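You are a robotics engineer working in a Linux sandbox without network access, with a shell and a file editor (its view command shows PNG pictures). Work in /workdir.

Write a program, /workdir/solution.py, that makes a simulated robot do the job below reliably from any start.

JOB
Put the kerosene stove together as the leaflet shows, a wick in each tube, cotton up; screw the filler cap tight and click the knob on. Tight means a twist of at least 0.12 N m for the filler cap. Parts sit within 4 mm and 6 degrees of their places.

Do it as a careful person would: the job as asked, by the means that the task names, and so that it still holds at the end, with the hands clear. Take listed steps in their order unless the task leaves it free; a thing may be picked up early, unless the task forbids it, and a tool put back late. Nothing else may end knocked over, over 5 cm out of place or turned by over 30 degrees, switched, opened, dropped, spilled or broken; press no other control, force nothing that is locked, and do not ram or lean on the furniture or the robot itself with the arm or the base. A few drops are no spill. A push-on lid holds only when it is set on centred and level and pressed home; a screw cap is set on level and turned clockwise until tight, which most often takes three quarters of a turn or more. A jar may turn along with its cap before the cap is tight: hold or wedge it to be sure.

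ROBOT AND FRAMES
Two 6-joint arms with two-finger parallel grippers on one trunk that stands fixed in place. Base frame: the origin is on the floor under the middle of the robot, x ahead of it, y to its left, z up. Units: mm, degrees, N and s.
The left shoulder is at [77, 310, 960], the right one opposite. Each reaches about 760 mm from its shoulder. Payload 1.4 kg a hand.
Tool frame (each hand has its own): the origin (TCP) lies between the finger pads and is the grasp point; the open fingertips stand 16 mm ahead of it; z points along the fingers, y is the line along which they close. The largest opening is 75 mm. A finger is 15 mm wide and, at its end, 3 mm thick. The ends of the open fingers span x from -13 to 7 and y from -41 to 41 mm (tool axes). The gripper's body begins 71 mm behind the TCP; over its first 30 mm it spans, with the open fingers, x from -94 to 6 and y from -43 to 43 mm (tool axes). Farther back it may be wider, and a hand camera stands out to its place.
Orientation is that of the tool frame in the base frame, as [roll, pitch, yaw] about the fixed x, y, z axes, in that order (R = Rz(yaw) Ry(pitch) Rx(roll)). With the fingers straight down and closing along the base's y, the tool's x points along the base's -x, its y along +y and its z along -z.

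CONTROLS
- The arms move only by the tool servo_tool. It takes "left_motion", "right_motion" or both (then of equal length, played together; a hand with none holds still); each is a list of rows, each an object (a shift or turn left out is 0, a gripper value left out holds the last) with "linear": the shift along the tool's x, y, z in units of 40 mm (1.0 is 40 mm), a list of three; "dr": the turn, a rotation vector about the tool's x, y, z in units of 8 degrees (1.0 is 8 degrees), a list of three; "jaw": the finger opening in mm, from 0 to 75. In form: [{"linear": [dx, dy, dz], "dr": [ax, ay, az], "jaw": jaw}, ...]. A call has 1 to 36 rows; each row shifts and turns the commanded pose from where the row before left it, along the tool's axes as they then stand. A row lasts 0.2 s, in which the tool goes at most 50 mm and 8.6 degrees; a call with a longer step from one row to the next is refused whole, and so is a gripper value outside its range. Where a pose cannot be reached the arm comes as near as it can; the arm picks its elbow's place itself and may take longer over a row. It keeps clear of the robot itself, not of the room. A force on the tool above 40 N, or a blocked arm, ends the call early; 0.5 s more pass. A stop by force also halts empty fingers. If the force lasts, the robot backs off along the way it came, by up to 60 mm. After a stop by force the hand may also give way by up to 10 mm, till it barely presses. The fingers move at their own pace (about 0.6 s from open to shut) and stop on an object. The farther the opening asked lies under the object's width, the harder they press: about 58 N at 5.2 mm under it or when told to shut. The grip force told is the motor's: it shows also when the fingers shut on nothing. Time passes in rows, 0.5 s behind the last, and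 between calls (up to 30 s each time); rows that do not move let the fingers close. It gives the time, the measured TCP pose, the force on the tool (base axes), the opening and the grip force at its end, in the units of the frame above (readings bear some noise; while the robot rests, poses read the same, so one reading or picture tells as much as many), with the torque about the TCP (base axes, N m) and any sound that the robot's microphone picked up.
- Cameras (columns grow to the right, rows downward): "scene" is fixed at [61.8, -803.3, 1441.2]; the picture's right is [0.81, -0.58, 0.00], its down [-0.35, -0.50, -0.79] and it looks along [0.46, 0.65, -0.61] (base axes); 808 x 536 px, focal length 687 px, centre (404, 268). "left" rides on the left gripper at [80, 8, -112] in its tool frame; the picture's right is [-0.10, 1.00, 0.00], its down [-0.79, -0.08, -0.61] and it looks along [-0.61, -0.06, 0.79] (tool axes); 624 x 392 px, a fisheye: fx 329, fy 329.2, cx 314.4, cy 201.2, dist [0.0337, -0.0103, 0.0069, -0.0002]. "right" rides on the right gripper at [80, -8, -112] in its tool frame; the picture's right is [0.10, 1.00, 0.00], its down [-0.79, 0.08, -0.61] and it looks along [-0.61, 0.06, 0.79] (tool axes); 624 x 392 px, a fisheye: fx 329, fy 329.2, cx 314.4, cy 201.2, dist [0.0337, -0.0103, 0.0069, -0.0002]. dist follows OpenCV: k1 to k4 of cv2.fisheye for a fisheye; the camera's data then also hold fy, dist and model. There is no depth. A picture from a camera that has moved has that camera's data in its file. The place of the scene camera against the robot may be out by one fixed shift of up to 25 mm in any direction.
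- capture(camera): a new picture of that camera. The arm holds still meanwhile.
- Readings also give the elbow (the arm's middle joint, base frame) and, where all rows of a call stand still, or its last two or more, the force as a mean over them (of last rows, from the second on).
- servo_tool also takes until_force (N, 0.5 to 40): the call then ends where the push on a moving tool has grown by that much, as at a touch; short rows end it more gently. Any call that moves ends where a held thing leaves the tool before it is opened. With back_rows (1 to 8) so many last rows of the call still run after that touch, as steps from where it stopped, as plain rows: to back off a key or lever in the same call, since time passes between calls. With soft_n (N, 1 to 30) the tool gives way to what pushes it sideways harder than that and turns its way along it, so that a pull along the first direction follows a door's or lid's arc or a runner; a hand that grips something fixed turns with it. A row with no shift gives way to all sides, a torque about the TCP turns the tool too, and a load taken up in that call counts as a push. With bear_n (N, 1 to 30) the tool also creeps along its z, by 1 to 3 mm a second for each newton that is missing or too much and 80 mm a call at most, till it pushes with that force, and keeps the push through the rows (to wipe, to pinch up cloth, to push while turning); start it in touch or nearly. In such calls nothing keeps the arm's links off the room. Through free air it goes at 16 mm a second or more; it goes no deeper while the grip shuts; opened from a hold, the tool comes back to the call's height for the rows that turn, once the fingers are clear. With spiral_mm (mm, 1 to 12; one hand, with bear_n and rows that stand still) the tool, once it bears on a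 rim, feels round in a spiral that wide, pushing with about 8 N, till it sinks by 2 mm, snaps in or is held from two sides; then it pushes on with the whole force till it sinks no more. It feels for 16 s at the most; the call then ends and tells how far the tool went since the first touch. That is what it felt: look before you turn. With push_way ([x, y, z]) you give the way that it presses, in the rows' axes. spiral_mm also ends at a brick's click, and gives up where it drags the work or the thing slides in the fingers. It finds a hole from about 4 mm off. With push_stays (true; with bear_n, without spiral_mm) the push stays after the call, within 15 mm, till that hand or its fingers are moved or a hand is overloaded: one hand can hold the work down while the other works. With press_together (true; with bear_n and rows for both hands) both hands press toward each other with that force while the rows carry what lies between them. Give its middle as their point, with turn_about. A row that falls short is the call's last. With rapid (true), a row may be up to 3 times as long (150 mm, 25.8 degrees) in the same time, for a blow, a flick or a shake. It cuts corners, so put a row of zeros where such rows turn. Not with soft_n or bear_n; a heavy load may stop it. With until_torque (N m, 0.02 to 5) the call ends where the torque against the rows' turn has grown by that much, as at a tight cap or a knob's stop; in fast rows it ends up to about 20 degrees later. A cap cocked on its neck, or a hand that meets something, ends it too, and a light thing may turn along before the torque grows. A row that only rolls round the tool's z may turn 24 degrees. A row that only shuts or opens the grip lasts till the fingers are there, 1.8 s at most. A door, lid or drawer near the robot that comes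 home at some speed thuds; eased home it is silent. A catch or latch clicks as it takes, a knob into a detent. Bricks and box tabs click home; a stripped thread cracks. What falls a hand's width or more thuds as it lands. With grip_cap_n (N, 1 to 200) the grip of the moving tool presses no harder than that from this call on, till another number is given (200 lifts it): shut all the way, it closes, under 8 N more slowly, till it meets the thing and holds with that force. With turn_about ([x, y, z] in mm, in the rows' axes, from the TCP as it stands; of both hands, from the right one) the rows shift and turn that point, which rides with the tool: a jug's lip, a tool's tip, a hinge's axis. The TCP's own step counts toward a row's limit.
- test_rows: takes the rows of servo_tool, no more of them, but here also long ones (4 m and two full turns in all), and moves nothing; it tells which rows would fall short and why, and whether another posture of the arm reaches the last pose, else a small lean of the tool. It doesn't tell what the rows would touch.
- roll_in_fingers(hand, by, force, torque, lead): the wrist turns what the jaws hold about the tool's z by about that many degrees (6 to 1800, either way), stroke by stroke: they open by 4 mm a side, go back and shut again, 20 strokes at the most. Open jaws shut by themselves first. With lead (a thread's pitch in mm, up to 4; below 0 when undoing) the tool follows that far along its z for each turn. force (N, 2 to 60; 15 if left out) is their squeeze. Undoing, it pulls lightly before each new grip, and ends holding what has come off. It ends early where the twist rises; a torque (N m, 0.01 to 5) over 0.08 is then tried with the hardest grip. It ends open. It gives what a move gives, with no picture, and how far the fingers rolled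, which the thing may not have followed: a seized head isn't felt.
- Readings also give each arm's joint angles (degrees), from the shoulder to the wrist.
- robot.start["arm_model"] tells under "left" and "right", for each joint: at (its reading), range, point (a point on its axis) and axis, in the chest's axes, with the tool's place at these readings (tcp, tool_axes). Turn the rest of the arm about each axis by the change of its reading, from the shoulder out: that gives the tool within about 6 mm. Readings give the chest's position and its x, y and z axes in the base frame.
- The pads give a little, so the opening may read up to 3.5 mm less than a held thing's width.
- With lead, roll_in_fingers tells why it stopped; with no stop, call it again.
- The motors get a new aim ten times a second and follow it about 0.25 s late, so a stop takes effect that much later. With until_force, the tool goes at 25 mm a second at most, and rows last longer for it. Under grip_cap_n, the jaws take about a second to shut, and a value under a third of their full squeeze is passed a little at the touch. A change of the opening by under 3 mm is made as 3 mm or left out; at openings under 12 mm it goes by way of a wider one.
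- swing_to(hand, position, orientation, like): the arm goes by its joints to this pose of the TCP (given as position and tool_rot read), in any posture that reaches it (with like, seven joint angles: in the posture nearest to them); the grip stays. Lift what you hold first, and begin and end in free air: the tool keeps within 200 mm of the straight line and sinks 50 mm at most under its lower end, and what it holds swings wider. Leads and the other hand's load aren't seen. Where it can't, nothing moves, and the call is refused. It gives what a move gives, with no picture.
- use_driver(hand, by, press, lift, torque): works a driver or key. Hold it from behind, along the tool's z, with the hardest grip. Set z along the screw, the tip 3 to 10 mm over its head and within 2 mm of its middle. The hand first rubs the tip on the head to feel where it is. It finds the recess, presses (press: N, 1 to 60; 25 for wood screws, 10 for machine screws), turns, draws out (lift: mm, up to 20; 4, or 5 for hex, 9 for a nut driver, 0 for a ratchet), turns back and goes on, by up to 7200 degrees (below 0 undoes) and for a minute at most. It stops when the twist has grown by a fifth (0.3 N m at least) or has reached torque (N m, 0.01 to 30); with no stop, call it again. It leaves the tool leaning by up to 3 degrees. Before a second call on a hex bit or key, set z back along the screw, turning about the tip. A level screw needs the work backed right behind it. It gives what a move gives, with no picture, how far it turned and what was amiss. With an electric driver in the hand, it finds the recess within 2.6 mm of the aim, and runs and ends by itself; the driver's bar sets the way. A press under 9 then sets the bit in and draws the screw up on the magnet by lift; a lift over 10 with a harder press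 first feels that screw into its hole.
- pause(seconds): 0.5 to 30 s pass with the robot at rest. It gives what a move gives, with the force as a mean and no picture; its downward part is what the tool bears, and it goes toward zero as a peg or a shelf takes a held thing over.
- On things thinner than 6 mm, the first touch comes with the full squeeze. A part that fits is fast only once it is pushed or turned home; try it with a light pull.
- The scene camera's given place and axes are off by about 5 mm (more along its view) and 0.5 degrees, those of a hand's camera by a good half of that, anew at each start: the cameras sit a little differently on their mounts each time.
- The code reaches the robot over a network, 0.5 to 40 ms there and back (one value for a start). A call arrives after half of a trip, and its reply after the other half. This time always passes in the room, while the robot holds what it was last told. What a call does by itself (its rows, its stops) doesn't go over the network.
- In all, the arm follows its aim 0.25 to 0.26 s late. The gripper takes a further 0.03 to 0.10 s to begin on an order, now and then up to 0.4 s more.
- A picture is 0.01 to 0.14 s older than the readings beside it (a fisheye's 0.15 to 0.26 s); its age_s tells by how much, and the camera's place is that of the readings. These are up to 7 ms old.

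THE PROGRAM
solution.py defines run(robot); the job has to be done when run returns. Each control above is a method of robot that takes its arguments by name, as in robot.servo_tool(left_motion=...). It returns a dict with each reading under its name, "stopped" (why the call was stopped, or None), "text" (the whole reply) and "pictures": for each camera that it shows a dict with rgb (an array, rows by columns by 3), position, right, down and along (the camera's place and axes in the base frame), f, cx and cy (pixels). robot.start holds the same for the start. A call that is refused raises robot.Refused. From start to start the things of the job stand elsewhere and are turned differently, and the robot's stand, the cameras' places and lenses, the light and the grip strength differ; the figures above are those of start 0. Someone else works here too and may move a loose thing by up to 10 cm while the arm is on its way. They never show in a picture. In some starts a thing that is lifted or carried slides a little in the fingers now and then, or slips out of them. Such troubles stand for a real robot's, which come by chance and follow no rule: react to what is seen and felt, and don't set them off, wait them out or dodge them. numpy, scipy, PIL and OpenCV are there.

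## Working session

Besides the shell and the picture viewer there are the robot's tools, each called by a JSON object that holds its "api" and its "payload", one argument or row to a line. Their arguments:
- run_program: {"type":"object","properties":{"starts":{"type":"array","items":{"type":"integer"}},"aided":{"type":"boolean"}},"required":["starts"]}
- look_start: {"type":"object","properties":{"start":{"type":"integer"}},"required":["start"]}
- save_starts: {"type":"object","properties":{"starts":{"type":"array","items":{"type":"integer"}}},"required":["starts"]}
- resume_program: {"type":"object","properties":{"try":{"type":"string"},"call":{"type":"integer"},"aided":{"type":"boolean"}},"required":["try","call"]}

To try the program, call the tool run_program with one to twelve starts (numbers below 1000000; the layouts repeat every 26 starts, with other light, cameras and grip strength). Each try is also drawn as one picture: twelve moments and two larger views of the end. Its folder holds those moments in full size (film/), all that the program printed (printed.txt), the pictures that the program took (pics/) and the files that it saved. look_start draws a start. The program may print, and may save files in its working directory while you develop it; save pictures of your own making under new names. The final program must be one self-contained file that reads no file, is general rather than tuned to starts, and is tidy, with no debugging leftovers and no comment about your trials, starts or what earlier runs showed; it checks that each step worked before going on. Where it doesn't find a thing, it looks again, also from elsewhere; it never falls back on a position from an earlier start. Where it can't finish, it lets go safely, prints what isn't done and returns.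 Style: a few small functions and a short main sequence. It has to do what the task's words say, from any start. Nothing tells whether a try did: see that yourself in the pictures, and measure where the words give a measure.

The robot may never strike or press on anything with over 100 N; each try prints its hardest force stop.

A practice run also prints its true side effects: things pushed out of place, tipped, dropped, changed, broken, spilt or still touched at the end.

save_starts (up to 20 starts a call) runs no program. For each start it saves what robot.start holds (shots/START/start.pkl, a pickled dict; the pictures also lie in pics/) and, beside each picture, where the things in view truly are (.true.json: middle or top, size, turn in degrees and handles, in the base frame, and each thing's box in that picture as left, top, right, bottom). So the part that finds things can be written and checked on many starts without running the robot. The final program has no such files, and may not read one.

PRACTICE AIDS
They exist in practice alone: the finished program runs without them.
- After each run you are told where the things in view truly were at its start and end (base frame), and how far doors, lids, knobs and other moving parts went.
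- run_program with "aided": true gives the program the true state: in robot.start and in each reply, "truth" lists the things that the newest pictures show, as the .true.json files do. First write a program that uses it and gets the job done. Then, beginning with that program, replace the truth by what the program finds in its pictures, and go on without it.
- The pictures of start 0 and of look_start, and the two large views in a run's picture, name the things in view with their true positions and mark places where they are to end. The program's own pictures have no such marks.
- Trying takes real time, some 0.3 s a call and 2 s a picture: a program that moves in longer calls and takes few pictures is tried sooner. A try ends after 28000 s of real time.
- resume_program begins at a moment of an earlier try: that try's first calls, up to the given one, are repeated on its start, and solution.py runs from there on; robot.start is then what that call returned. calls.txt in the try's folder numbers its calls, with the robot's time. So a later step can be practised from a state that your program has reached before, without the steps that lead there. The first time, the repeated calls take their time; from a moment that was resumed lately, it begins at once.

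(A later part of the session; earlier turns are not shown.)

```bash
cd /workdir && ls && wc -l src/* && cat mk.sh lg.sh sm.sh
```

```text
arm0.py
ba.py
baf.py
base.py
core.py
dev.py
ed.py
err8.pkl
exp1.py
exp2.py
exp3.py
f1.txt
f2.txt
fake.py
geo.json
geo0.py
hand.py
hyp0.pkl
hyp1.pkl
lg.sh
log.txt
mk.sh
off.py
pics
pv.py
replay.py
rp.py
runs
see0.py
shapefit.py
shots
sm.sh
solution.py
src
src_030
src_ok025
src_old1
start0
t1.py
t10.py
t11.py
t12.py
t13.py
t14.py
t15.py
t16.py
t17.py
t18.py
t19.py
t2.py
t20.py
t21.py
t22.py
t23.py
t24.py
t25.py
t26.py
t27.py
t28.py
t29.py
t3.py
t30.py
t31.py
t32.py
t33.py
t34.py
t35.py
t36.py
t37.py
t38.py
t39.py
t4.py
t40.py
t41.py
t42.py
t43.py
t44.py
t45.py
t46.py
t47.py
t48.py
t49.py
t5.py
t6.py
t7.py
t8.py
t9.py
tools.py
v
x1.py
x10.py
x11.py
x12.py
x2.py
x3.py
x4.py
x5.py
x6.py
x7.py
x8.py
x9.py
xcommon.py
xlax.py
xlog.py
xrun.py
xsend.py
zo.py
   89 src/a_math.py
  178 src/b_shapes.py
  133 src/c_see.py
  133 src/d_world.py
  249 src/e_arm.py
   83 src/e_parts.py
  222 src/f_find.py
  118 src/g_plan.py
  178 src/h_move.py
  103 src/i_main.py
 1486 total
#!/bin/sh
# ./mk.sh            -> final solution.py ;  ./mk.sh extra.py ... -> core + extras
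cd /workdir; cat src/[a-z]_*.py > core.py; cat core.py "$@" > solution.py; python3 -c "import ast;ast.parse(open('solution.py').read())"
#!/bin/sh
d=${1:-$(ls -d runs/* | tail -1)}; sed -E 's/np.float64//g; s/array//g; s/  */ /g; s/\[ /[/g; s/ \]/]/g; s/-0\. /0 /g; s/\.([] ])/\1/g' $d/log.txt | cut -c1-250
#!/bin/sh
# short summary of runs
for d in "$@"; do echo "== $d"; ./lg.sh $d | awk '/^< plan/{s=$4 " " $6 "," $8 " " $10 "," $12} /^> plan/{n=$4 $5} /^< seated/{print n, s, $4, $5,$6,$7,$8,$9,$10} /PRINT|NOTE|END|Error|tighten [0-9]/{print}' | tr -d '()' | cut -c1-170; done
```

```bash
cd /workdir && cat src/i_main* src/h_move*
```

```text
# ---------------------------------------------------------------- the job

ATTEMPTS = 8

def tighten(world, cap):
    """Runs the cap down in a grip that slips before the stove turns, then pulls it tight in a hard one."""
    arm, angle = plan_strokes(world, cap)
    approach(arm, cap)
    yaw, snug = untwist(cap.pose)[5], False

    def tool(turned):
        return world.stove.place() @ frame((*NECK, height), np.multiply.outer(yaw - turned, Z)) @ cap.grip
    for _ in range(1800 // angle):
        height = np.clip(cap.place()[2, 3] - .5, NECK_SHOULDER, cap.seat[2, 3])
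        force, step, stroke, limit = (200, 1, 20, .32) if snug else (22, 40, angle, .15)
        arm.settle(tool(0), 1)
        arm.grip(0, force)
        if not cap.fits(arm.width):
            leave(arm, cap, 'the filler cap is not on the neck')
        for turned in np.array_split(np.linspace(0, stroke, stroke // min(step, 6) + 1)[1:], -(-stroke // step)):
            arm.glide(arm.joints_for(tool(turned)), push=2)
            resists = arm.reply[arm.side + '_wrist_torque'][2] > limit
            if resists:
                break
        arm.grip(cap.width + PLAY)
        cap.loosen((.3, .3, 1, .3, .3, 0))
        world.see([arm.glance()], [cap])
        if snug and resists:
            break
        snug = resists
        arm.glide(arm.joints_for(tool(np.linspace(turned[-1], 0, stroke // 7 + 2))))
    arm.slide(raised(arm.place(), HOVER))
    if not (snug and resists and cap.pose[2, 3] < NECK_SHOULDER + 3):
        raise Trouble('the filler cap is not tight')


def press(world, knob):
    """Pushes the knob down with the shut fingertips, harder and harder, until it snaps on."""
    leans = np.arange(10, 41, 5)
    tips = ROUND[:, None] @ pointing(knob.shape.rings[-1, 3] * Z, 0, leans) @ frame((-6, 0, -16))
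    costs = np.array([strain(arm, knob.place() @ tips.reshape(-1, 4, 4), HOVER, 40, [*arm.other().body, knob])
                      for arm in world.arms]).reshape(2, -1, len(leans)) + ((leans - 10) / 10) ** 2
    k, *best = np.unravel_index(costs.argmin(), costs.shape)
    arm, tip = world.arms[k], knob.seat @ tips[tuple(best)]
    arm.other().park()
    arm.jaw = 40
    arm.travel(raised(world.stove.place() @ tip, HOVER))
    arm.glance()
    arm.slide(raised(world.stove.place() @ tip, 10))
    arm.glance()
    arm.grip(0)
    arm.settle(raised(world.stove.place() @ tip, 10))
    arm.slide(world.stove.place() @ tip, 3)
    for force in range(4, 36, 4):
        arm.glide(arm.joints_for(world.stove.place() @ tip[None]), push=force)
        if world.clicked:
            break
    arm.glide(np.array([arm.joints] * 4), push=np.linspace(force, 0, 5)[1:])
    arm.slide(raised(arm.place(), HOVER))
    arm.grip(40)
    if not world.clicked:
        if not seated([arm], knob):
            knob.lose()
        raise Trouble('the knob has not clicked on')


def install(world, part, finish=None):
    """Brings a part to its seat and finishes it there; after trouble, starts over from where it is."""
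    for attempt in range(ATTEMPTS):
        try:
            if attempt:
                retreat(world)
            for _ in range(5):
                if part.carrier is not part.base:
                    move(world, part)
            if part.carrier is part.base:
                return finish and finish(world, part)
        except Trouble as trouble:
            print(f'{trouble}; trying again')
            part.dislike += world.rng.uniform(0, 2, len(part.dislike))
    raise Trouble(f'gave up on the {part.name}')


def run(robot):
    world = World()
    world.stand.put(frame((-450, 0, -752)))
    world.arms = [Arm(robot, world, side) for side in ('left', 'right')]
    cap, knob, wicks, inner, spreader, outer, shield, support = stove_parts(world)
    to_do = [cap, knob, *wicks, inner, spreader, outer, shield, support]
    try:
        find_stove(world)
        for wick, cup in zip(wicks, CUPS):
            wick.put(frame((*cup, 0)), .3)
        find(world, [shield, support, knob, cap, outer, inner, spreader])
        while to_do:
            install(world, to_do[0], {cap: tighten, knob: press}.get(to_do[0]))
            to_do.pop(0)
    except (Trouble, robot.Refused) as trouble:
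        print(f'{trouble}. Not done: ' + ', '.join(part.name for part in to_do))
    try:
        retreat(world)
    except (Trouble, robot.Refused) as trouble:
        print(f'{trouble}; the hands may not be clear')
# ---------------------------------------------------------------- moving parts

SLIP = 3, .3, 3, 1, 6, 1  # spreads of a slide in the fingers


def approach(arm, part):
    """Brings the open fingers round the part, making sure on the way that it is still there."""
    world, was, loose = arm.world, part.middle(), not part.lodged()
    arm.other().park()
    arm.jaw = min(OPEN, part.width + part.play)
    arm.travel(raised(part.place() @ part.grip, HOVER))
    for height in (12, 0, 0):
        picture = arm.glance()
        part.loosen((abs(tilt_of(part.place()) - 90) < 30) * np.array((1, 1, 0, 0, 0, 1)))
        quality, = world.see([picture], [part], unsure(part, part.place(), 8 if loose else 3))
        share, paint = patch(picture, part)
        if loose and (share > .4 and quality + .3 * max(0, paint) < .3 or norm(part.middle() - was) > 12):
            leave(arm, part, f'the {part.name} is not where it was')
        goal = raised(part.place() @ part.grip, height)
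        if norm((arm.place() - goal)[:3, 3]) > 1.5:
            arm.slide(goal)
            arm.settle(goal, 1.2)


def leave(arm, part, why):
    """Draws the open hand straight up off a part that has to be looked for again."""
    rise = (part.place() @ part.grip)[2, 3] + HOVER - arm.place()[2, 3]
    part.lose()
    arm.grip(min(OPEN, part.width + part.play))
    arm.slide(raised(arm.place(), rise))
    raise Trouble(why)


def pick(arm, part):
    approach(arm, part)
    miss = untwist(inv(arm.place()) @ part.place() @ part.grip)
    arm.grip(0, part.force)
    if not part.fits(arm.width):
        leave(arm, part, f'the grip on the {part.name} failed')
    arm.load, part.source, arm.world.clicked = part, part.place(), False
    part.put(twist(miss * (1, 0, 1, 0, 1, 0)) @ inv(part.grip), (.7, .3, .7, .7, 1.5, .7), arm)
    arm.slide(raised(arm.place(), HOVER))
    examine([arm], part)


def examine(eyes, part):
    """Looks how the part sits in the hand."""
    world, pictures = part.world, [eye.glance() for eye in eyes]
    part.loosen(np.divide(SLIP, 8) * (len(eyes) - 1))
    if part.base is not world.stove:
        world.see(pictures, [part.base])
    world.see(pictures, [part], SLIP)


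def onlookers(arm, part, goal):
    """Brings the other hand's camera to where it sees the part go in. Gives the arms that can look."""
    reach = part.shape.rings[:, 2].max()
    rings = np.array([part.place(), raised(goal, part.stages[-1])])[:, None] @ ROUND[::3]
    points = apply(rings, np.array([(reach + 2, 0, 0), (reach + 2, 0, 12)])).reshape(-1, 3)
    for distance in (280, 280, 400):
        cost, pose = vantage(arm.other(), points, distance + reach / 2, 60, arm.place()[:3, 1], part.stages[0] + 15)
        if np.isfinite(cost):
            arm.other().jaw = OPEN
            arm.other().travel(pose)
            return [arm.other(), arm]
    return [arm]


def line_up(eyes, part, aim, within):
    """Brings the held part to the pose that aim() gives, till the pictures show it there."""
    part.carrier.slide(aim() @ inv(part.pose))
    for _ in range(4):
        part.carrier.settle(aim() @ inv(part.pose), .6)
        examine(eyes, part)
        miss = norm((part.place() - aim())[:2, 3])
        if miss < within:
            break
    if miss > within + 3:
        raise Trouble(f'the {part.name} cannot be lined up')


def insert(arm, part):
    """Lines the part up over its seat, stage by stage, and lowers it; where it catches, tries again."""
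    top, seats = part.stages[0] + 15, part.seat @ part.spins
    seat = seats[seat_costs(arm, part, seats).argmin()]

    def aim(height):
        if np.isinf(seat_costs(arm, part, seat[None])):
            raise Trouble(f'the {part.name} sits badly in the hand')
        return raised(part.base.place() @ seat, height)

    def rise():
        return (part.place() - part.base.place() @ seat)[2, 3]
    arm.travel(aim(top) @ inv(part.pose))
    try:
        eyes = onlookers(arm, part, aim(0))
        examine(eyes, part)
        for attempt in range(5):
            for height in part.stages[-1 if attempt else 0:]:
                line_up(eyes, part, partial(aim, height), .9 if height == part.stages[-1] else 2)
            aside = np.r_[arm.world.rng.normal(0, 1.2, 2), 0] * (attempt > 1)
            arm.slide(frame(aside) @ aim(part.drop - 3) @ inv(part.pose), 4)
            examine(eyes, part)
            if rise() < part.drop + part.snag:
                return eyes
        raise Trouble(f'the {part.name} does not go in')
    except Trouble:
        arm.slide(raised(arm.place(), top - rise()))
        raise


def let_go(arm, pose, spreads=0, carrier=None):
    """Opens the hand and lifts it off its load, which is then taken to rest at this pose."""
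    part = arm.load
    arm.grip(min(OPEN, part.width + PLAY))
    arm.load = None
    part.put(pose, spreads, carrier)
    arm.slide(raised(arm.place(), HOVER))


def set_down(arm, part, goal):
    """Rests the part on the board, to be taken again in another grip."""
    arm.travel(raised(goal, HOVER) @ inv(part.pose))
    examine([arm], part)
    line_up([arm], part, partial(raised, goal, 19), 1)
    arm.slide(raised(goal, -1) @ inv(part.pose), 3)
    arm.settle(raised(goal, -1) @ inv(part.pose), 2)
    let_go(arm, goal, unsure(part, goal, 2))


def seated(eyes, part):
    """Whether the pictures show the part in its place."""
    quality = max(part.world.see([eye.glance() for eye in eyes], [part], (3, 3, 8, 3, 3, 0)))
    off = inv(part.seat) @ part.pose
    shift = apply(off, part.shape.middle)[0] - part.shape.middle
    return quality > .35 and norm(shift[:2]) < 4 and shift[2] < part.snag and tilt_of(off) < 6


def move(world, part):
    """Moves a part one step toward its seat or, if no hand can get at it, its neighbour out of the way."""
    if part.pose is None:
        find_wick(world, part) if part.shape is WICK else find(world, [part])
    if part.pose is None:
        raise Trouble(f'the {part.name} is not to be seen')
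    step = plan(world, part)
    if not step:
        blocked, part = part, neighbour(world, part)
        step = plan(world, part, blocked)
    if not step:
        raise Trouble(f'no grip for the {blocked.name}')
    arm, pose, goal, final = step
    part.put(pose, unsure(part, pose, 2))
    pick(arm, part)
    if not final:
        return set_down(arm, part, goal)
    eyes = insert(arm, part)
    let_go(arm, part.seat, 1, part.base)
    done = seated(eyes, part)
    arm.other().park()
    if not done:
        part.put(part.place(), 2)
        raise Trouble(f'the {part.name} is not in its place')


def retreat(world):
    """Puts back what a hand still holds, opens both hands and parks them, the last to come first."""
    for arm in (world.mover, world.mover.other()):
        part = arm.load
        arm.send([], rest=4)
        if part and part.fits(arm.width):
            set_down(arm, part, part.source)
        elif part:
            arm.load = None
            part.lose()
        arm.grip(min(OPEN, arm.width + PLAY))
        arm.park()
```

```bash
cd /workdir && cat src/f_find.py src/g_plan.py
```

```text
# ---------------------------------------------------------------- finding things

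CELL = 2
BALL = unit(np.random.default_rng(0).normal(size=(1000, 4)))[:, :3]
FIELD = np.arange(-300, 260, CELL), np.arange(-680, 620, CELL)


def off_board(spots):
    """How far spots lie outside the board's edge, and the way out."""
    faces = BOARD.blocks[1][0]
    faces = faces[abs(faces[:, 2]) < .5]
    gaps = spots[..., :2] @ faces[:, :2].T + faces[:, 3]
    return gaps.max(-1), faces[gaps.argmax(-1), :3]


def sightings(picture, shape, rests):
    """Where a shape may be, best first: (score, spot, rest), from round edges and patches of its paint."""
    world, found = picture.camera.world, []
    view = {thing: inv(picture.camera.place()) @ thing.place() for thing in world.found((world.board, world.table))}
    coarse = grid(*[np.arange(1.5, n, 4) for n in picture.rgb.shape[:2]])[:, ::-1]
    free = np.isinf(cast(view, picture.rays(coarse))[0]).reshape(picture.rgb.shape[0] // 4, -1)
    free = cv2.resize(cv2.erode(np.float32(free), None), picture.rgb.shape[1::-1])
    own = np.max([likeness(picture.looks, paint) for paint in np.unique(shape.bands[:, 6]).astype(int)], 0)
    own = np.clip((own - np.max([likeness(picture.looks, paint) for paint in BACKGROUND], 0)) / 4, -.2, 1)
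    layers = np.float32(np.dstack([picture.rgb, free, own]))
    radius, top = max(map(tuple, shape.rings[:, 2:]))
    u = np.arange(-(1.5 * radius // CELL), 1.5 * radius // CELL + 1) * CELL
    offset = np.add.outer(u, 1j * u)
    ring, disc = np.exp(-.5 * ((abs(offset) - radius) / CELL) ** 2), abs(offset) < radius
    ring, disc = ring / ring.sum() * np.exp(2j * np.angle(offset)), 1.4 * disc / disc.sum() - .9 / disc.size
    for rest, floor in product(rests, (0, TABLE_TOP)):
        cells = grid(*FIELD, [floor + (top if tilt_of(rest) < 45 else rest[2, 3] / (1 + (tilt_of(rest) > 135)))])
        cells = cells.reshape(len(FIELD[0]), -1, 3)
        pixels = picture.project(apply(inv(picture.camera.place()), cells))
        flat = cv2.remap(layers, np.float32(pixels), None, cv2.INTER_LINEAR)
        seen = flat[..., 3] * picture.holds(pixels)
        along_x, along_y = np.gradient(flat[..., :3], axis=(0, 1))
        slope = along_x + 1j * along_y
        edge = seen * (slope ** 2).sum(2) / ((abs(slope) ** 2).sum(2) + 60)
        score = sum(cv2.filter2D(np.float32(image), -1, np.float32(kernel)) for image, kernel in
                    ((edge.real, ring.real), (edge.imag, ring.imag), (seen * flat[..., 4], disc)))
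        outside = off_board(cells)[0]
        score *= (outside > 0) & (outside < 190) & (cells[..., 0] > TABLE_EDGE) if floor else (outside < radius)
        peaks = (score == cv2.dilate(score, np.ones((max(15, len(u) // 3 | 1),) * 2))) & (score > .2)
        found += [(value, spot * (1, 1, 0), rest) for value, spot in zip(score[peaks], cells[peaks])]
    return sorted(found, key=lambda lead: -lead[0])


def resting(shape, spot, rest):
    """Poses at a spot: on the board, on the table, or tipped over the board's edge."""
    outside, way = off_board(spot)
    reach = shape.rings[:, 2].max()
    poses = [raised(frame(spot) @ rest, z) for z, fits in ((0, outside < 6), (TABLE_TOP, outside > reach - 8)) if fits]
    if -12 < outside < reach + 8 and tilt_of(rest) < 45:
        sine = -TABLE_TOP / max(reach + max(outside, 0) - 2, 22)
        foot = spot + (TABLE_TOP + reach * sine) * Z - way * sine * shape.middle[2]
        poses.append(frame(foot, np.cross(Z, way) * np.arcsin(sine) / RAD) @ rest)
    return poses


def patch(picture, thing, change=None):
    """The share of the thing that is in sight, and how well the picture has its paint there."""
    view = thing.world.view(picture.camera, change)
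    pose = view.pop(thing)
    rays = unit(apply(pose, thing.shape.middle + thing.shape.radius * BALL))
    (depth, paint), (other, behind) = cast({thing: pose}, rays), cast(view, rays)
    pixels = picture.project(rays)
    shows, looks = (depth < other) & picture.holds(pixels), sample(picture.looks, pixels)
    gain = np.clip((likeness(looks, paint) - likeness(looks, behind)) / 4, -1, 1)
    return shows.sum() / (np.isfinite(depth).sum() + 1), gain[shows].sum() / (shows.sum() + 5)


def score(picture, part):
    """How well the part shows in the picture near its pose, how much outline speaks for it, and the fitted pose."""
    contour = part.world.match(picture, [part])
    share, paint = patch(picture, part, contour.change)
    return (contour.quality + .3 * paint) * min(1, share / .6), (contour.found - .4).sum(), part.place(contour.change)


def unsure(part, pose, shift):
    """Spreads of a part that rests at about this pose."""
    tipped = 5 < tilt_of(pose) < 45
    return shift, shift, .5 + 2 * tipped, 5 * tipped, 5 * tipped, 10


def identify(picture, part, least):
    """Puts the part where the picture shows it best, or nowhere. Gives the score."""
    part.put(None)
    leads, fits = sightings(picture, part.shape, part.rests), []
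    poses = [] if part.last is None else [part.last, part.base.place() @ part.seat]
    for rest in part.rests:
        yaws = range(0, 360, 30) if abs(tilt_of(rest) - 90) < 45 else range(0, 360 // len(part.spins), 20)
        spots = [spot for _, spot, own in leads if own is rest]
        spots = [spot for k, spot in enumerate(spots) if all(norm(spot - other) > 8 for other in spots[:k])]
        for spot, yaw in product(spots[:2 + (len(yaws) == 1)], yaws):
            poses += resting(part.shape, spot, spin(Z, yaw) @ rest)
    for pose in poses:
        part.put(pose, unsure(part, pose, 3 + min(part.shape.radius, 40) / 4))
        value, proof, fit = score(picture, part)
        fits.append((value - .04 * (5 < tilt_of(pose) < 45), proof, fit))
    least = max([least] + [fit[0] - .08 for fit in fits])
    value, _, pose = max((fit for fit in fits if fit[0] > least), key=lambda fit: fit[1], default=(0, 0, None))
    part.put(pose, 0 if pose is None else unsure(part, pose, 2))
    return value


def view(world, points, distance, along=0 * Z):
    """A picture of some points from well above the board, by the arm that is better placed for it."""
    views = [(*vantage(arm, points, distance, 30, along, floor=165, skip=arm.other().body), arm) for arm in world.arms]
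    cost, pose, arm = min(views, key=lambda option: option[0])
    if np.isinf(cost):
        raise Trouble('no place to look from')
    arm.other().park()
    arm.jaw = OPEN
    arm.travel(pose)
    return arm.glance()


def confirm(world, part, leads):
    """Looks at the leads from nearer, the best first, until two views agree on where the part is."""
    for _, spot in sorted(leads, key=lambda lead: -lead[0])[:3]:
        value = identify(view(world, spot + part.shape.radius * BALL[:60] * (.8, .8, .3), 280), part, .5)
        if value and any(value + other > 1.25 and norm(at - part.middle()) < 18 for other, at in leads):
            return part.keep_way_up()
        part.put(None)


def survey(world, parts, spots):
    """Looks round each spot for the parts, then makes sure of each."""
    leads = {part: [] for part in parts}
    for spot in spots:
        picture = view(world, spot + grid((-120, -40, 40, 120), (-100, 0, 100), (10,)), 380)
        for part in parts:
            value = identify(picture, part, .45)
            leads[part] += [(value, part.middle())] if value else []
        for part in parts:
            part.put(None)
    for part in parts:
        confirm(world, part, leads[part])


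def find(world, parts):
    """Looks for the parts: first near where they last were, then all over the board and beside it."""
    rounds = [[part.last[:3, 3] * (1, 1, 0)] for part in parts if part.last is not None] * 2
    rounds += [[(-80, y, 0) for y in (260, 20, -200, -420)], [(-40, y, 0) for y in (-520, -310, -100, 140, 380)]] * 2
    for spots in rounds:
        parts = [part for part in parts if part.pose is None]
        if parts:
            survey(world, parts, spots)


def flanks(picture, poses):
    """How well a wick shows at each pose, by edges that no known thing accounts for, and by its darker tin end."""
    coarse = grid(*[np.arange(.5, n, 2) for n in picture.rgb.shape[:2]])[:, ::-1]
    paint = cast(picture.camera.world.view(picture.camera), picture.rays(coarse))[1]
    bare = np.float32(paint == PAINT['board']).reshape(picture.rgb.shape[0] // 2, -1)
    bare, light = cv2.resize(cv2.erode(bare, None), picture.rgb.shape[1::-1]), picture.hue[..., 2]
    down, right = np.gradient(cv2.GaussianBlur(light, (0, 0), .8))
    edge = bare * (right + 1j * down) ** 2 / (right ** 2 + down ** 2 + .025 ** 2)
    layers = np.float32(np.dstack([edge.real, edge.imag, .15 * (1 - bare), cv2.blur(light, (5, 5))]))
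    axis = apply(inv(picture.camera.place()) @ poses, np.outer(np.linspace(3, 49, 8), Z))
    pixels = picture.project(axis)
    across = unit(pixels[:, -1:] - pixels[:, :1])[..., ::-1] * (1, -1)
    step, (x, y) = 4.3 * picture.focal * across / norm(axis, axis=2, keepdims=True), np.moveaxis(across, 2, 0)
    match = np.stack([x * x - y * y, 2 * x * y, 1 + 0 * x], 2) * picture.holds(pixels)[..., None]
    sides = [(sample(layers, pixels + k * step)[..., :3] * match).sum(2) @ np.repeat((.16, .09), 4) for k in (1, -1)]
    contrast = sample(layers, pixels)[..., 3] @ np.repeat((-.25, .25), 4)
    return np.min(sides, 0) + .5 * np.max(sides, 0) + np.clip(contrast, -.2, .1)


def find_wick(world, wick):
    """Looks from three sides for a dropped wick: lying or standing on the board, or standing on a cup.

    One that was lost over the stove is felt for in its tube."""
    spot = wick.last[:3, 3] * (1, 1, 0)
    if norm(spot) < 60:
        return wick.put(world.stove.place() @ wick.seat, 1)
    spots = spot + grid(*[np.arange(-130, 130, 2.5)] * 2, [0])
    spots = spots[off_board(spots)[0] < 0]
    rims = spots[norm(spots[:, None, :2] - CUPS, axis=2).min(1) < 11] + 14 * Z
    rests = np.r_[[UPRIGHT], spin(Z, np.arange(0, 360, 15)) @ lying(WICK)]
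    poses = np.r_[frame(rims), (frame(spots)[:, None] @ rests).reshape(-1, 4, 4)]
    value = sum(flanks(view(world, spot + 90 * BALL[:60] * (1, 1, .2), 280, np.r_[polar(2, angle), 0]), poses)
                for angle in (-50, 0, 50)) / 3
    if value.max() > .45:
        wick.put(poses[value.argmax()], 1)


def stand_fits(picture):
    """Where the robot would stand if each green patch in the picture were the stove: (quality, pose)."""
    world, fits = picture.camera.world, []
    stand, leads = world.stand.pose, sightings(picture, STOVE, [UPRIGHT])
    world.stove.put(UPRIGHT, (1, 1, 0, 0, 0, .5))
    for _, spot, _ in leads[:6]:
        pose = frame(-spot) @ stand
        for _ in range(2):
            world.stand.put(pose, (15, 15, 5, .2, .2, 2))
            contour = world.match(picture, world.landmarks)
            pose = world.stand.place(contour.change)
        fits.append((contour.quality, pose))
    world.stand.put(stand)
    world.stove.put(None)
    return fits


def find_stove(world):
    """Calibrates the cameras on the fingers, and learns from the stove where the robot stands."""
    for swing in (-20, -35, -5):
        fits = []
        for arm in sorted(world.arms, key=lambda arm: -abs(arm.reading[1, 3])):
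            arm.travel(arm.pose_at((swing, -12, 2, 84, 0, 0)))
            picture = arm.look()
            world.see([picture], arm.fingers)
            fits += [(*fit, arm) for fit in stand_fits(picture) if fit[0] > .45]
        if fits:
            _, pose, arm = max(fits, key=lambda fit: fit[0])
            world.stand.put(pose, (8, 8, 3, .2, .2, 1))
            world.stove.put(UPRIGHT, (1, 1, 0, 0, 0, .5))
            return arm.glance(), arm.other().glance()
    raise Trouble('not found: stove')


# ---------------------------------------------------------------- choosing postures

def strain(arm, tools, rise, jaw, skip=(), easy=(), least=2):
    """How awkward it is to come straight down onto each of these tool poses; infinite if it can't be done."""
    joints = arm.joints_for(np.array([raised(tools, h) for h in np.linspace(0, rise, 4 if rise else 1)]))
    slack = arm.slack(joints).min(0)
    gap = np.where(slack > min(3, least + 1), FAR, least)
    for stage in joints:
        ok = gap > least
        if ok.any():
            gap[ok] = np.minimum(gap[ok], arm.clearance(stage[ok], np.broadcast_to(jaw, ok.shape)[ok], None, skip, easy))
    posture = (((joints[0] - (0, 20, 0, 45, 0, 0)) / 110) ** 2).sum(-1)
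    return np.where(gap > least, 12 / np.maximum(slack, 1) + 12 / np.maximum(gap, 1) + posture, np.inf)


def vantage(arm, points, distance, slant, along=0 * Z, rise=0, floor=0, skip=()):
    """The cost and the tool pose of a clear view of the points: from about so far and so far off the vertical,
    and along a given line if it can be."""
    world, mount, rng = arm.world, arm.camera.pose, arm.world.rng
    yaw, lean, below, far = rng.uniform((-130, -15, 12, .9), (130, 60, 30, 1.45), (700, 4)).T
    sight = mount[:3, 3] + (far * distance)[:, None] * np.c_[-np.sin(below * RAD), 0 * below, np.cos(below * RAD)]
    tools = pointing(points.mean(0), yaw, lean) @ frame(-sight)
    cost = strain(arm, tools, rise, OPEN, skip, least=30) + ((lean + below - slant) / 20) ** 2 + 4 * far
    cost -= 4 * abs(unit((tools @ mount)[:, :3, 3] - points.mean(0)) @ along)
    cost[tools[:, 2, 3] < floor] = np.inf
    own, best = world.view(arm.camera), np.argsort(cost)[:30]
    for k in best[np.isfinite(cost[best])]:
        eye = inv(tools[k] @ mount)
        view = {thing: pose if thing in arm.body else eye @ arm.camera.place() @ pose
                for thing, pose in own.items() if thing not in skip}
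        seen = apply(eye, points)
        framed = abs(seen[:, :2]) < seen[:, 2:] * (1.1, .62)
        cost[k] += 8 * np.mean(~framed.all(1) | (cast(view, unit(seen))[0] < norm(seen, axis=1) - 3))
    k = best[cost[best].argmin()]
    return cost[k], tools[k]


def hidden(part, places):
    """Whether something other than the arms stands between the part and each of these places."""
    world, rays = part.world, places - part.middle()
    view = {thing: frame(-part.middle()) @ thing.place() for thing in world.found([part, *world.moving()])}
    return cast(view, unit(rays))[0] < norm(rays, axis=1)


def grip_costs(arm, part, pose, seated=False):
    """The cost of each of a part's grips under each of its spins, were it at this pose."""
    world, tools = arm.world, pose @ part.spins[:, None] @ part.grips
    lean, roll = np.arctan2(-tools[..., 2, 0], -tools[..., 2, 2]) / RAD, tools[..., 2, 1] / RAD
    cost, ok = np.full(lean.shape, np.inf), (abs(lean) < 66) & (abs(roll) < 25)
    jaw = np.broadcast_to(np.minimum(OPEN, part.widths + (PLAY if seated else part.play)), ok.shape)
    part.put(pose)
    cost[ok] = strain(arm, raised(tools[ok], part.drop * seated), part.stages[0] + 15 if seated else HOVER,
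                      jaw[ok], arm.other().body, (part, world.board, world.table))
    if not seated:
        cost[ok] += 12 * hidden(part, (tools[ok] @ arm.camera.pose)[:, :3, 3] - 15 * Z)
    return cost + ((lean - 10) / 30) ** 2 + (roll / 10) ** 2 + part.dislike


def seat_costs(arm, part, seats):
    """How awkward it is to bring the part, as it now sits in the hand, to each of these poses on its base."""
    tools = raised(part.base.place() @ seats @ inv(part.pose), part.drop)
    return strain(arm, tools, part.stages[0] + 15 - part.drop, part.width + PLAY, arm.other().body, least=-1)


def way_stations(world, part, blocked):
    """Poses, chosen by chance, in which the part could rest on free patches of the board, away from a blocked part."""
    spots, turns = world.rng.normal((-140, -150, 0), (65, 150, 0), (300, 3)), world.rng.uniform(0, 360, (300, 1)) * Z
    poses = frame(spots, turns) @ world.rng.choice(part.rests[:2], 300)
    poses = poses[(off_board(spots)[0] < -part.shape.radius) & (not blocked or norm(spots - blocked.middle(), axis=1) > 190)]
    skip = [part, world.board, world.table, *world.moving()]
    gaps = world.clearance(apply(poses[:, None], bunches(part.shape.skin(8))), 0, skip)
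    return [poses[k] for k in np.argsort(-gaps)[:8] if gaps[k] > 15]


def plan(world, part, blocked=None):
    """The next move of a part toward its seat: the arm, the part's poses at both ends, and whether it is the last.

    Where no grip serves at both ends, or where the part only has to make room for a blocked one,
    the way leads over other resting poses on the board."""
    start = part.place()
    for part.play in (16, 8):
        poses, options = [start, part.base.place() @ part.seat], []
        for patience in range(22, 80, 6):
            options += [[grip_costs(arm, part, pose, k == 1) for arm in world.arms]
                        for k, pose in enumerate(poses) if k >= len(options)]
            costs = np.min(options, 2)
            moves = (costs[:, None] + costs).reshape(len(poses), len(poses), -1)
            moves[1, 0] += np.inf if blocked else 0
            total, before = dijkstra(moves.min(2) + 6, indices=1, return_predecessors=True)
            if total[0] < patience:
                to = before[0]
                k, g = np.unravel_index(moves[0, to].argmin(), costs.shape[1:])
                part.choose(g)
                return world.arms[k], *(poses[i] @ part.spins[options[i][k][:, g].argmin()] for i in (0, to)), to == 1
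            poses += way_stations(world, part, blocked) if np.isfinite(costs[0]).any() else []
    part.put(start, 1)


def neighbour(world, part):
    """The loose part that lies nearest to this one."""
    loose = [other for other in world.found([part]) if isinstance(other, Part) and not other.lodged()]
    return min(loose, key=lambda other: norm(other.middle() - part.middle()) - other.shape.radius, default=part)


def plan_strokes(world, part):
    """The arm and the angle for the longest easy clockwise strokes round a part."""
    pose = part.place()
    costs = np.array([grip_costs(arm, part, pose) for arm in world.arms])
    arcs = np.maximum.accumulate([np.roll(costs, steps, 1) for steps in range(13)])[2:]
    arcs += 40 / np.arange(2, 13)[:, None, None, None]
    steps, k, first, g = np.unravel_index(arcs.argmin(), arcs.shape)
    part.put(inv(part.base.place()) @ pose @ part.spins[first], (.5, .5, 2, 1, 1, 0), part.base)
    if np.isinf(arcs.min()):
        raise Trouble(f'no room to turn the {part.name}')
    part.choose(g)
    return world.arms[k], 10 * (steps + 2)
```

```bash
cd /workdir && cat src/d_world.py src/e_parts.py
```

```text
# ---------------------------------------------------------------- what is known of the room

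class Thing:
    """A rigid body, posed in the frame of whatever carries it. While it is not found, its pose is None.

    The arms keep farther from it by its berth."""

    def __init__(self, world, shape, pose=None, carrier=None, spreads=np.zeros(6), berth=0):
        self.world, self.shape, self.pose, self.carrier, self.berth = world, shape, pose, carrier, berth
        self.slot = world.reserve(spreads)
        world.things.append(self)

    def place(self, change=None):
        """Its pose in the world, were the world's state changed so."""
        pose = self.pose if change is None else self.pose @ twist(change[self.slot])
        return self.carrier.place(change) @ pose if self.carrier else pose

    def gain(self):
        """How it moves in the world as the state changes."""
        rows = self.carrier.gain() if self.carrier else np.zeros((6, len(self.world.state)))
        rows[:, self.slot] += adjoint(self.place())
        return rows

    def middle(self):
        return apply(self.place(), self.shape.middle)[0]

    def put(self, pose, spreads=0, carrier=None):
        """Forgets what was known of the thing and sets it down anew."""
        self.pose, self.carrier = pose, carrier
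        self.world.cov[self.slot], self.world.cov[:, self.slot] = 0, 0
        if pose is not None:
            self.loosen(spreads)

    def loosen(self, spreads):
        """Allows for a shift and turn in the carrier's axes, about the pads that hold it or its middle."""
        pivot = PAD * Z if isinstance(self.carrier, Arm) else apply(self.pose, self.shape.middle)[0]
        root = adjoint(inv(self.pose) @ frame(pivot)) * spreads
        self.world.cov[self.slot, self.slot] += root @ root.T


class World:
    """A Kalman filter over the poses of all things, the robot's stand and the errors of its arms."""

    def __init__(self):
        self.state, self.cov = np.zeros(0), np.zeros((0, 0))
        self.things, self.arms, self.mover, self.clicked = [], [], None, False
        self.rng = np.random.default_rng(0)
        self.stand, self.stove = Thing(self, STAND, berth=12), Thing(self, STOVE)
        self.board, self.table = (Thing(self, shape, frame(), berth=-2) for shape in (BOARD, TABLE))
        self.rack, self.leaflet = Thing(self, RACK, frame()), Thing(self, LEAFLET, frame())
        self.landmarks = [self.stove, self.board, self.rack]

    def reserve(self, spreads):
        n, k = len(self.state), len(spreads)
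        self.state, self.cov = np.pad(self.state, (0, k)), np.pad(self.cov, (0, k))
        self.cov[n:, n:] = np.diag(np.square(spreads))
        return slice(n, n + k)

    def found(self, skip=()):
        return [thing for thing in self.things if thing.pose is not None and thing not in skip]

    def moving(self):
        return [thing for arm in self.arms for thing in arm.body]

    def view(self, camera, change=None):
        """Poses in the camera's frame, were the state changed so."""
        to_camera = inv(camera.place(change))
        return {thing: to_camera @ thing.place(change) for thing in self.found((camera,))}

    def match(self, picture, things, search=True):
        """Fits the things' outlines to the picture. Gives the fitted contour; nothing is learnt yet."""
        eye = picture.camera.gain()
        rows = np.concatenate([adjoint(inv(thing.place())) @ (thing.gain() - eye) for thing in things])
        sizes, ways = np.linalg.eigh(rows @ self.cov @ rows.T)
        gain = self.cov @ rows.T @ (ways[:, sizes > 1e-6] / np.sqrt(sizes[sizes > 1e-6]))
        moves, x = (rows @ gain).reshape(len(things), 6, -1), np.zeros(gain.shape[1])
        for reach in (None, 7, 4, 2)[not search:]:
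            contour = Contour(picture, self.view(picture.camera, gain @ x), things, 3 if reach else 4)
            shift = moves[contour.owner].transpose(0, 2, 1) @ contour.shift
            if reach:
                x, cov = contour.refine(shift, x, reach)
            else:
                x = contour.search(shift, x, self.rng)
        contour.change, contour.learnt = gain @ x, gain @ (np.eye(len(x)) - cov) @ gain.T
        contour.quality, contour.surprise = contour.found.sum() / (np.where(contour.clear, 1, .7).sum() + 3), x @ x
        return contour

    def learn(self, contour):
        self.state, self.cov = self.state + contour.change, self.cov - contour.learnt
        for thing in self.found():
            thing.pose = thing.pose @ twist(self.state[thing.slot])
            self.state[thing.slot] = 0

    def see(self, pictures, things, jolt=None):
        """Learns where the things are, and gives how well each picture shows them.

        The first thing may have been jolted by such spreads; that is believed only on good evidence."""
        before, outcomes = (self.state, self.cov, [thing.pose for thing in self.things]), []
        for doubt in (0, .12)[:1 if jolt is None else 2]:
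            self.recall(*before)
            things[0].loosen(jolt if doubt else 0)
            contours = []
            for picture in pictures:
                contours.append(self.match(picture, things))
                if contours[-1].quality > .35:
                    self.learn(contours[-1])
            worth = np.mean([contour.quality - .01 * contour.surprise for contour in contours]) - doubt
            outcomes.append((worth, contours, (self.state, self.cov, [thing.pose for thing in self.things])))
        _, contours, after = max(outcomes, key=lambda outcome: outcome[0])
        self.recall(*after)
        return [contour.quality for contour in contours]

    def recall(self, state, cov, poses):
        self.state, self.cov = state.copy(), cov.copy()
        for thing, pose in zip(self.things, poses):
            thing.pose = pose

    def clearance(self, points, radii=0, skip=(), easy=()):
        """The least gap, up to FAR, round each set of bunches of balls. Easy things may be passed closely."""
        gaps, radii = np.full(len(points), FAR), np.broadcast_to(radii, points.shape[1])
        reach = norm(points - points[:, :, :1], axis=3).max(2)
        for thing in self.found(skip):
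            away = norm(points[:, :, 0] - thing.middle(), axis=2) - thing.shape.radius - thing.berth
            i, j = np.nonzero(away - reach - radii < gaps[:, None])
            scale, margin = (4, thing.berth + 2) if thing in easy else (1, thing.berth)
            for count in (1, BUNCH):
                own = apply(inv(thing.place()), points[i, j, :count].reshape(-1, 3))
                gap = thing.shape.distance(own).reshape(-1, count).min(1) - radii[j] - margin
                np.minimum.at(gaps, i, gap * scale)
                i, j = np.array([i, j])[:, (gap - reach[i, j]) * scale < gaps[i]]
        return gaps


# ---------------------------------------------------------------- parts

UPRIGHT = frame()
ROUND = spin(Z, np.arange(0, 360, 10))
HOVER = 40
PLAY = 10  # the fingers open this much wider than a part to leave it


def lying(shape):
    return frame((-shape.middle[2], 0, shape.rings[:, 2].max()), 90 * Y)


def flipped(shape):
    return frame(2 * shape.middle[2] * Z, 180 * X)


class Part(Thing):
    """A loose part: where it belongs, how it may lie about and how it is handled.

    Pads are the points (x, y, z, yaw, dislike) that it may be held at. Stages are the heights over
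    its seat at which it is lined up; from the height of drop it is let go. If it stays higher than
    snag, it has caught on something. Spins leave it as it is."""

    def __init__(self, world, name, shape, seat, pads, width, weight, stages, rests=(UPRIGHT,), spins=ROUND,
                 base=None, drop=0, snag=5, force=200):
        super().__init__(world, shape)
        self.name, self.seat, self.base, self.rests, self.spins = name, frame(seat), base or world.stove, rests, spins
        self.weight, self.stages, self.drop, self.snag, self.force = weight, stages, drop, snag, force
        self.play, self.source, self.last = 16, None, None
        pads, leans = np.array(pads, float)[:, None], np.arange(-180, 180, 5)
        grips = spin(Z, pads[..., 3]) @ pointing(pads[..., :3], 0, leans)
        self.grips = (grips @ frame(np.outer((-PAD, -PAD - 3), Z))[:, None, None]).reshape(-1, 4, 4)
        self.dislike = grid((0, .5), pads[:, 0, 4], 0 * leans).sum(1)
        self.widths = np.full(len(self.grips), float(width))

    def allow_end_grips(self):
        ends = frame(self.shape.middle, np.outer((90, -90), X)) @ frame((-PAD - 3) * Z)
        self.grips, self.dislike = np.r_[self.grips, ends], np.r_[self.dislike, 1, 1]
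        self.widths = np.r_[self.widths, [2 * self.shape.middle[2]] * 2]

    def choose(self, k):
        """Settles on a grip."""
        self.grip, self.width = self.grips[k], self.widths[k]

    def lodged(self):
        """Whether it sits on the stove or in a cup, where it cannot be shoved about."""
        return bool(self.carrier) or norm(self.middle()[:2] - CUPS, axis=1).min() < 8

    def lose(self):
        self.last = self.place()
        self.put(None)

    def keep_way_up(self):
        """A sleeve looks the same from both ends. It is taken to lie as it last did, or as toppled off the board."""
        way = off_board(self.middle())[1] if self.last is None else self.last[:3, 2]
        if self.shape in (INNER, OUTER, SHIELD) and tilt_of(self.pose) > 45 and self.pose[:3, 2] @ way < 0:
            self.pose = self.pose @ flipped(self.shape)

    def fits(self, opening):
        return max(.7, self.width - 3.5) < opening < self.width + 4


def stove_parts(world):
    """The parts in the leaflet's order."""
    cap = Part(world, 'filler cap', CAP, (*NECK, 90), [(0, 0, 12, 0, 0), (0, 0, 14, 0, 1.5), (-3, 0, 16, 0, 5)], 29, .3,
               (12,), (UPRIGHT, lying(CAP), flipped(CAP)), snag=3)
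    knob = Part(world, 'knob', KNOB, (*PIN, 68), [(0, 0, z, 0, abs(z - 18) / 10) for z in (17, 21, 12)], 21.5, .1,
                (17,), (lying(KNOB), UPRIGHT, flipped(KNOB)))
    knob.allow_end_grips()
    pads = [(0, 0, 42, 0, 0), (5, 0, 40, 0, 4), (-5, 0, 40, 0, 4)]
    wicks = [Part(world, f'wick {k + 1}', WICK, (*TUBES[tube], PAN_FLOOR), pads, 9, 0, (32,), (lying(WICK),),
                  drop=10, force=25) for k, tube in enumerate((0, 7, 1, 6, 2, 5, 3, 4))]
    inner = Part(world, 'inner sleeve', INNER, PAN_FLOOR * Z, [(0, 0, z, 0, (76 - z) / 26) for z in (76, 68, 50)],
                 58, 1, (56, 32), (UPRIGHT, lying(INNER)))
    spreader = Part(world, 'flame spreader', SPREADER, 80 * Z, [(0, 0, 26, 0, 0)], 12.6, .3, (13,), base=inner)
    outer = Part(world, 'outer sleeve', OUTER, PAN_FLOOR * Z, [(0, 51.5, 86, 0, 0)], 2.7, 1.5, (114, 56, 32))
    shield = Part(world, 'heat shield', SHIELD, PAN_FLOOR * Z, [(0, 68.5, 102, 0, 0)], 3.5, 2.5, (136, 40, 12))
    support = Part(world, 'pan support', SUPPORT, POST_SHOULDER * Z,
                   [(r, 0, 16, yaw, .3 * (r > 0)) for r in (-50, 50) for yaw in (30, 90)], 3.5, 3.3, (17,),
                   spins=ROUND[::12])
    return cap, knob, wicks, inner, spreader, outer, shield, support
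```

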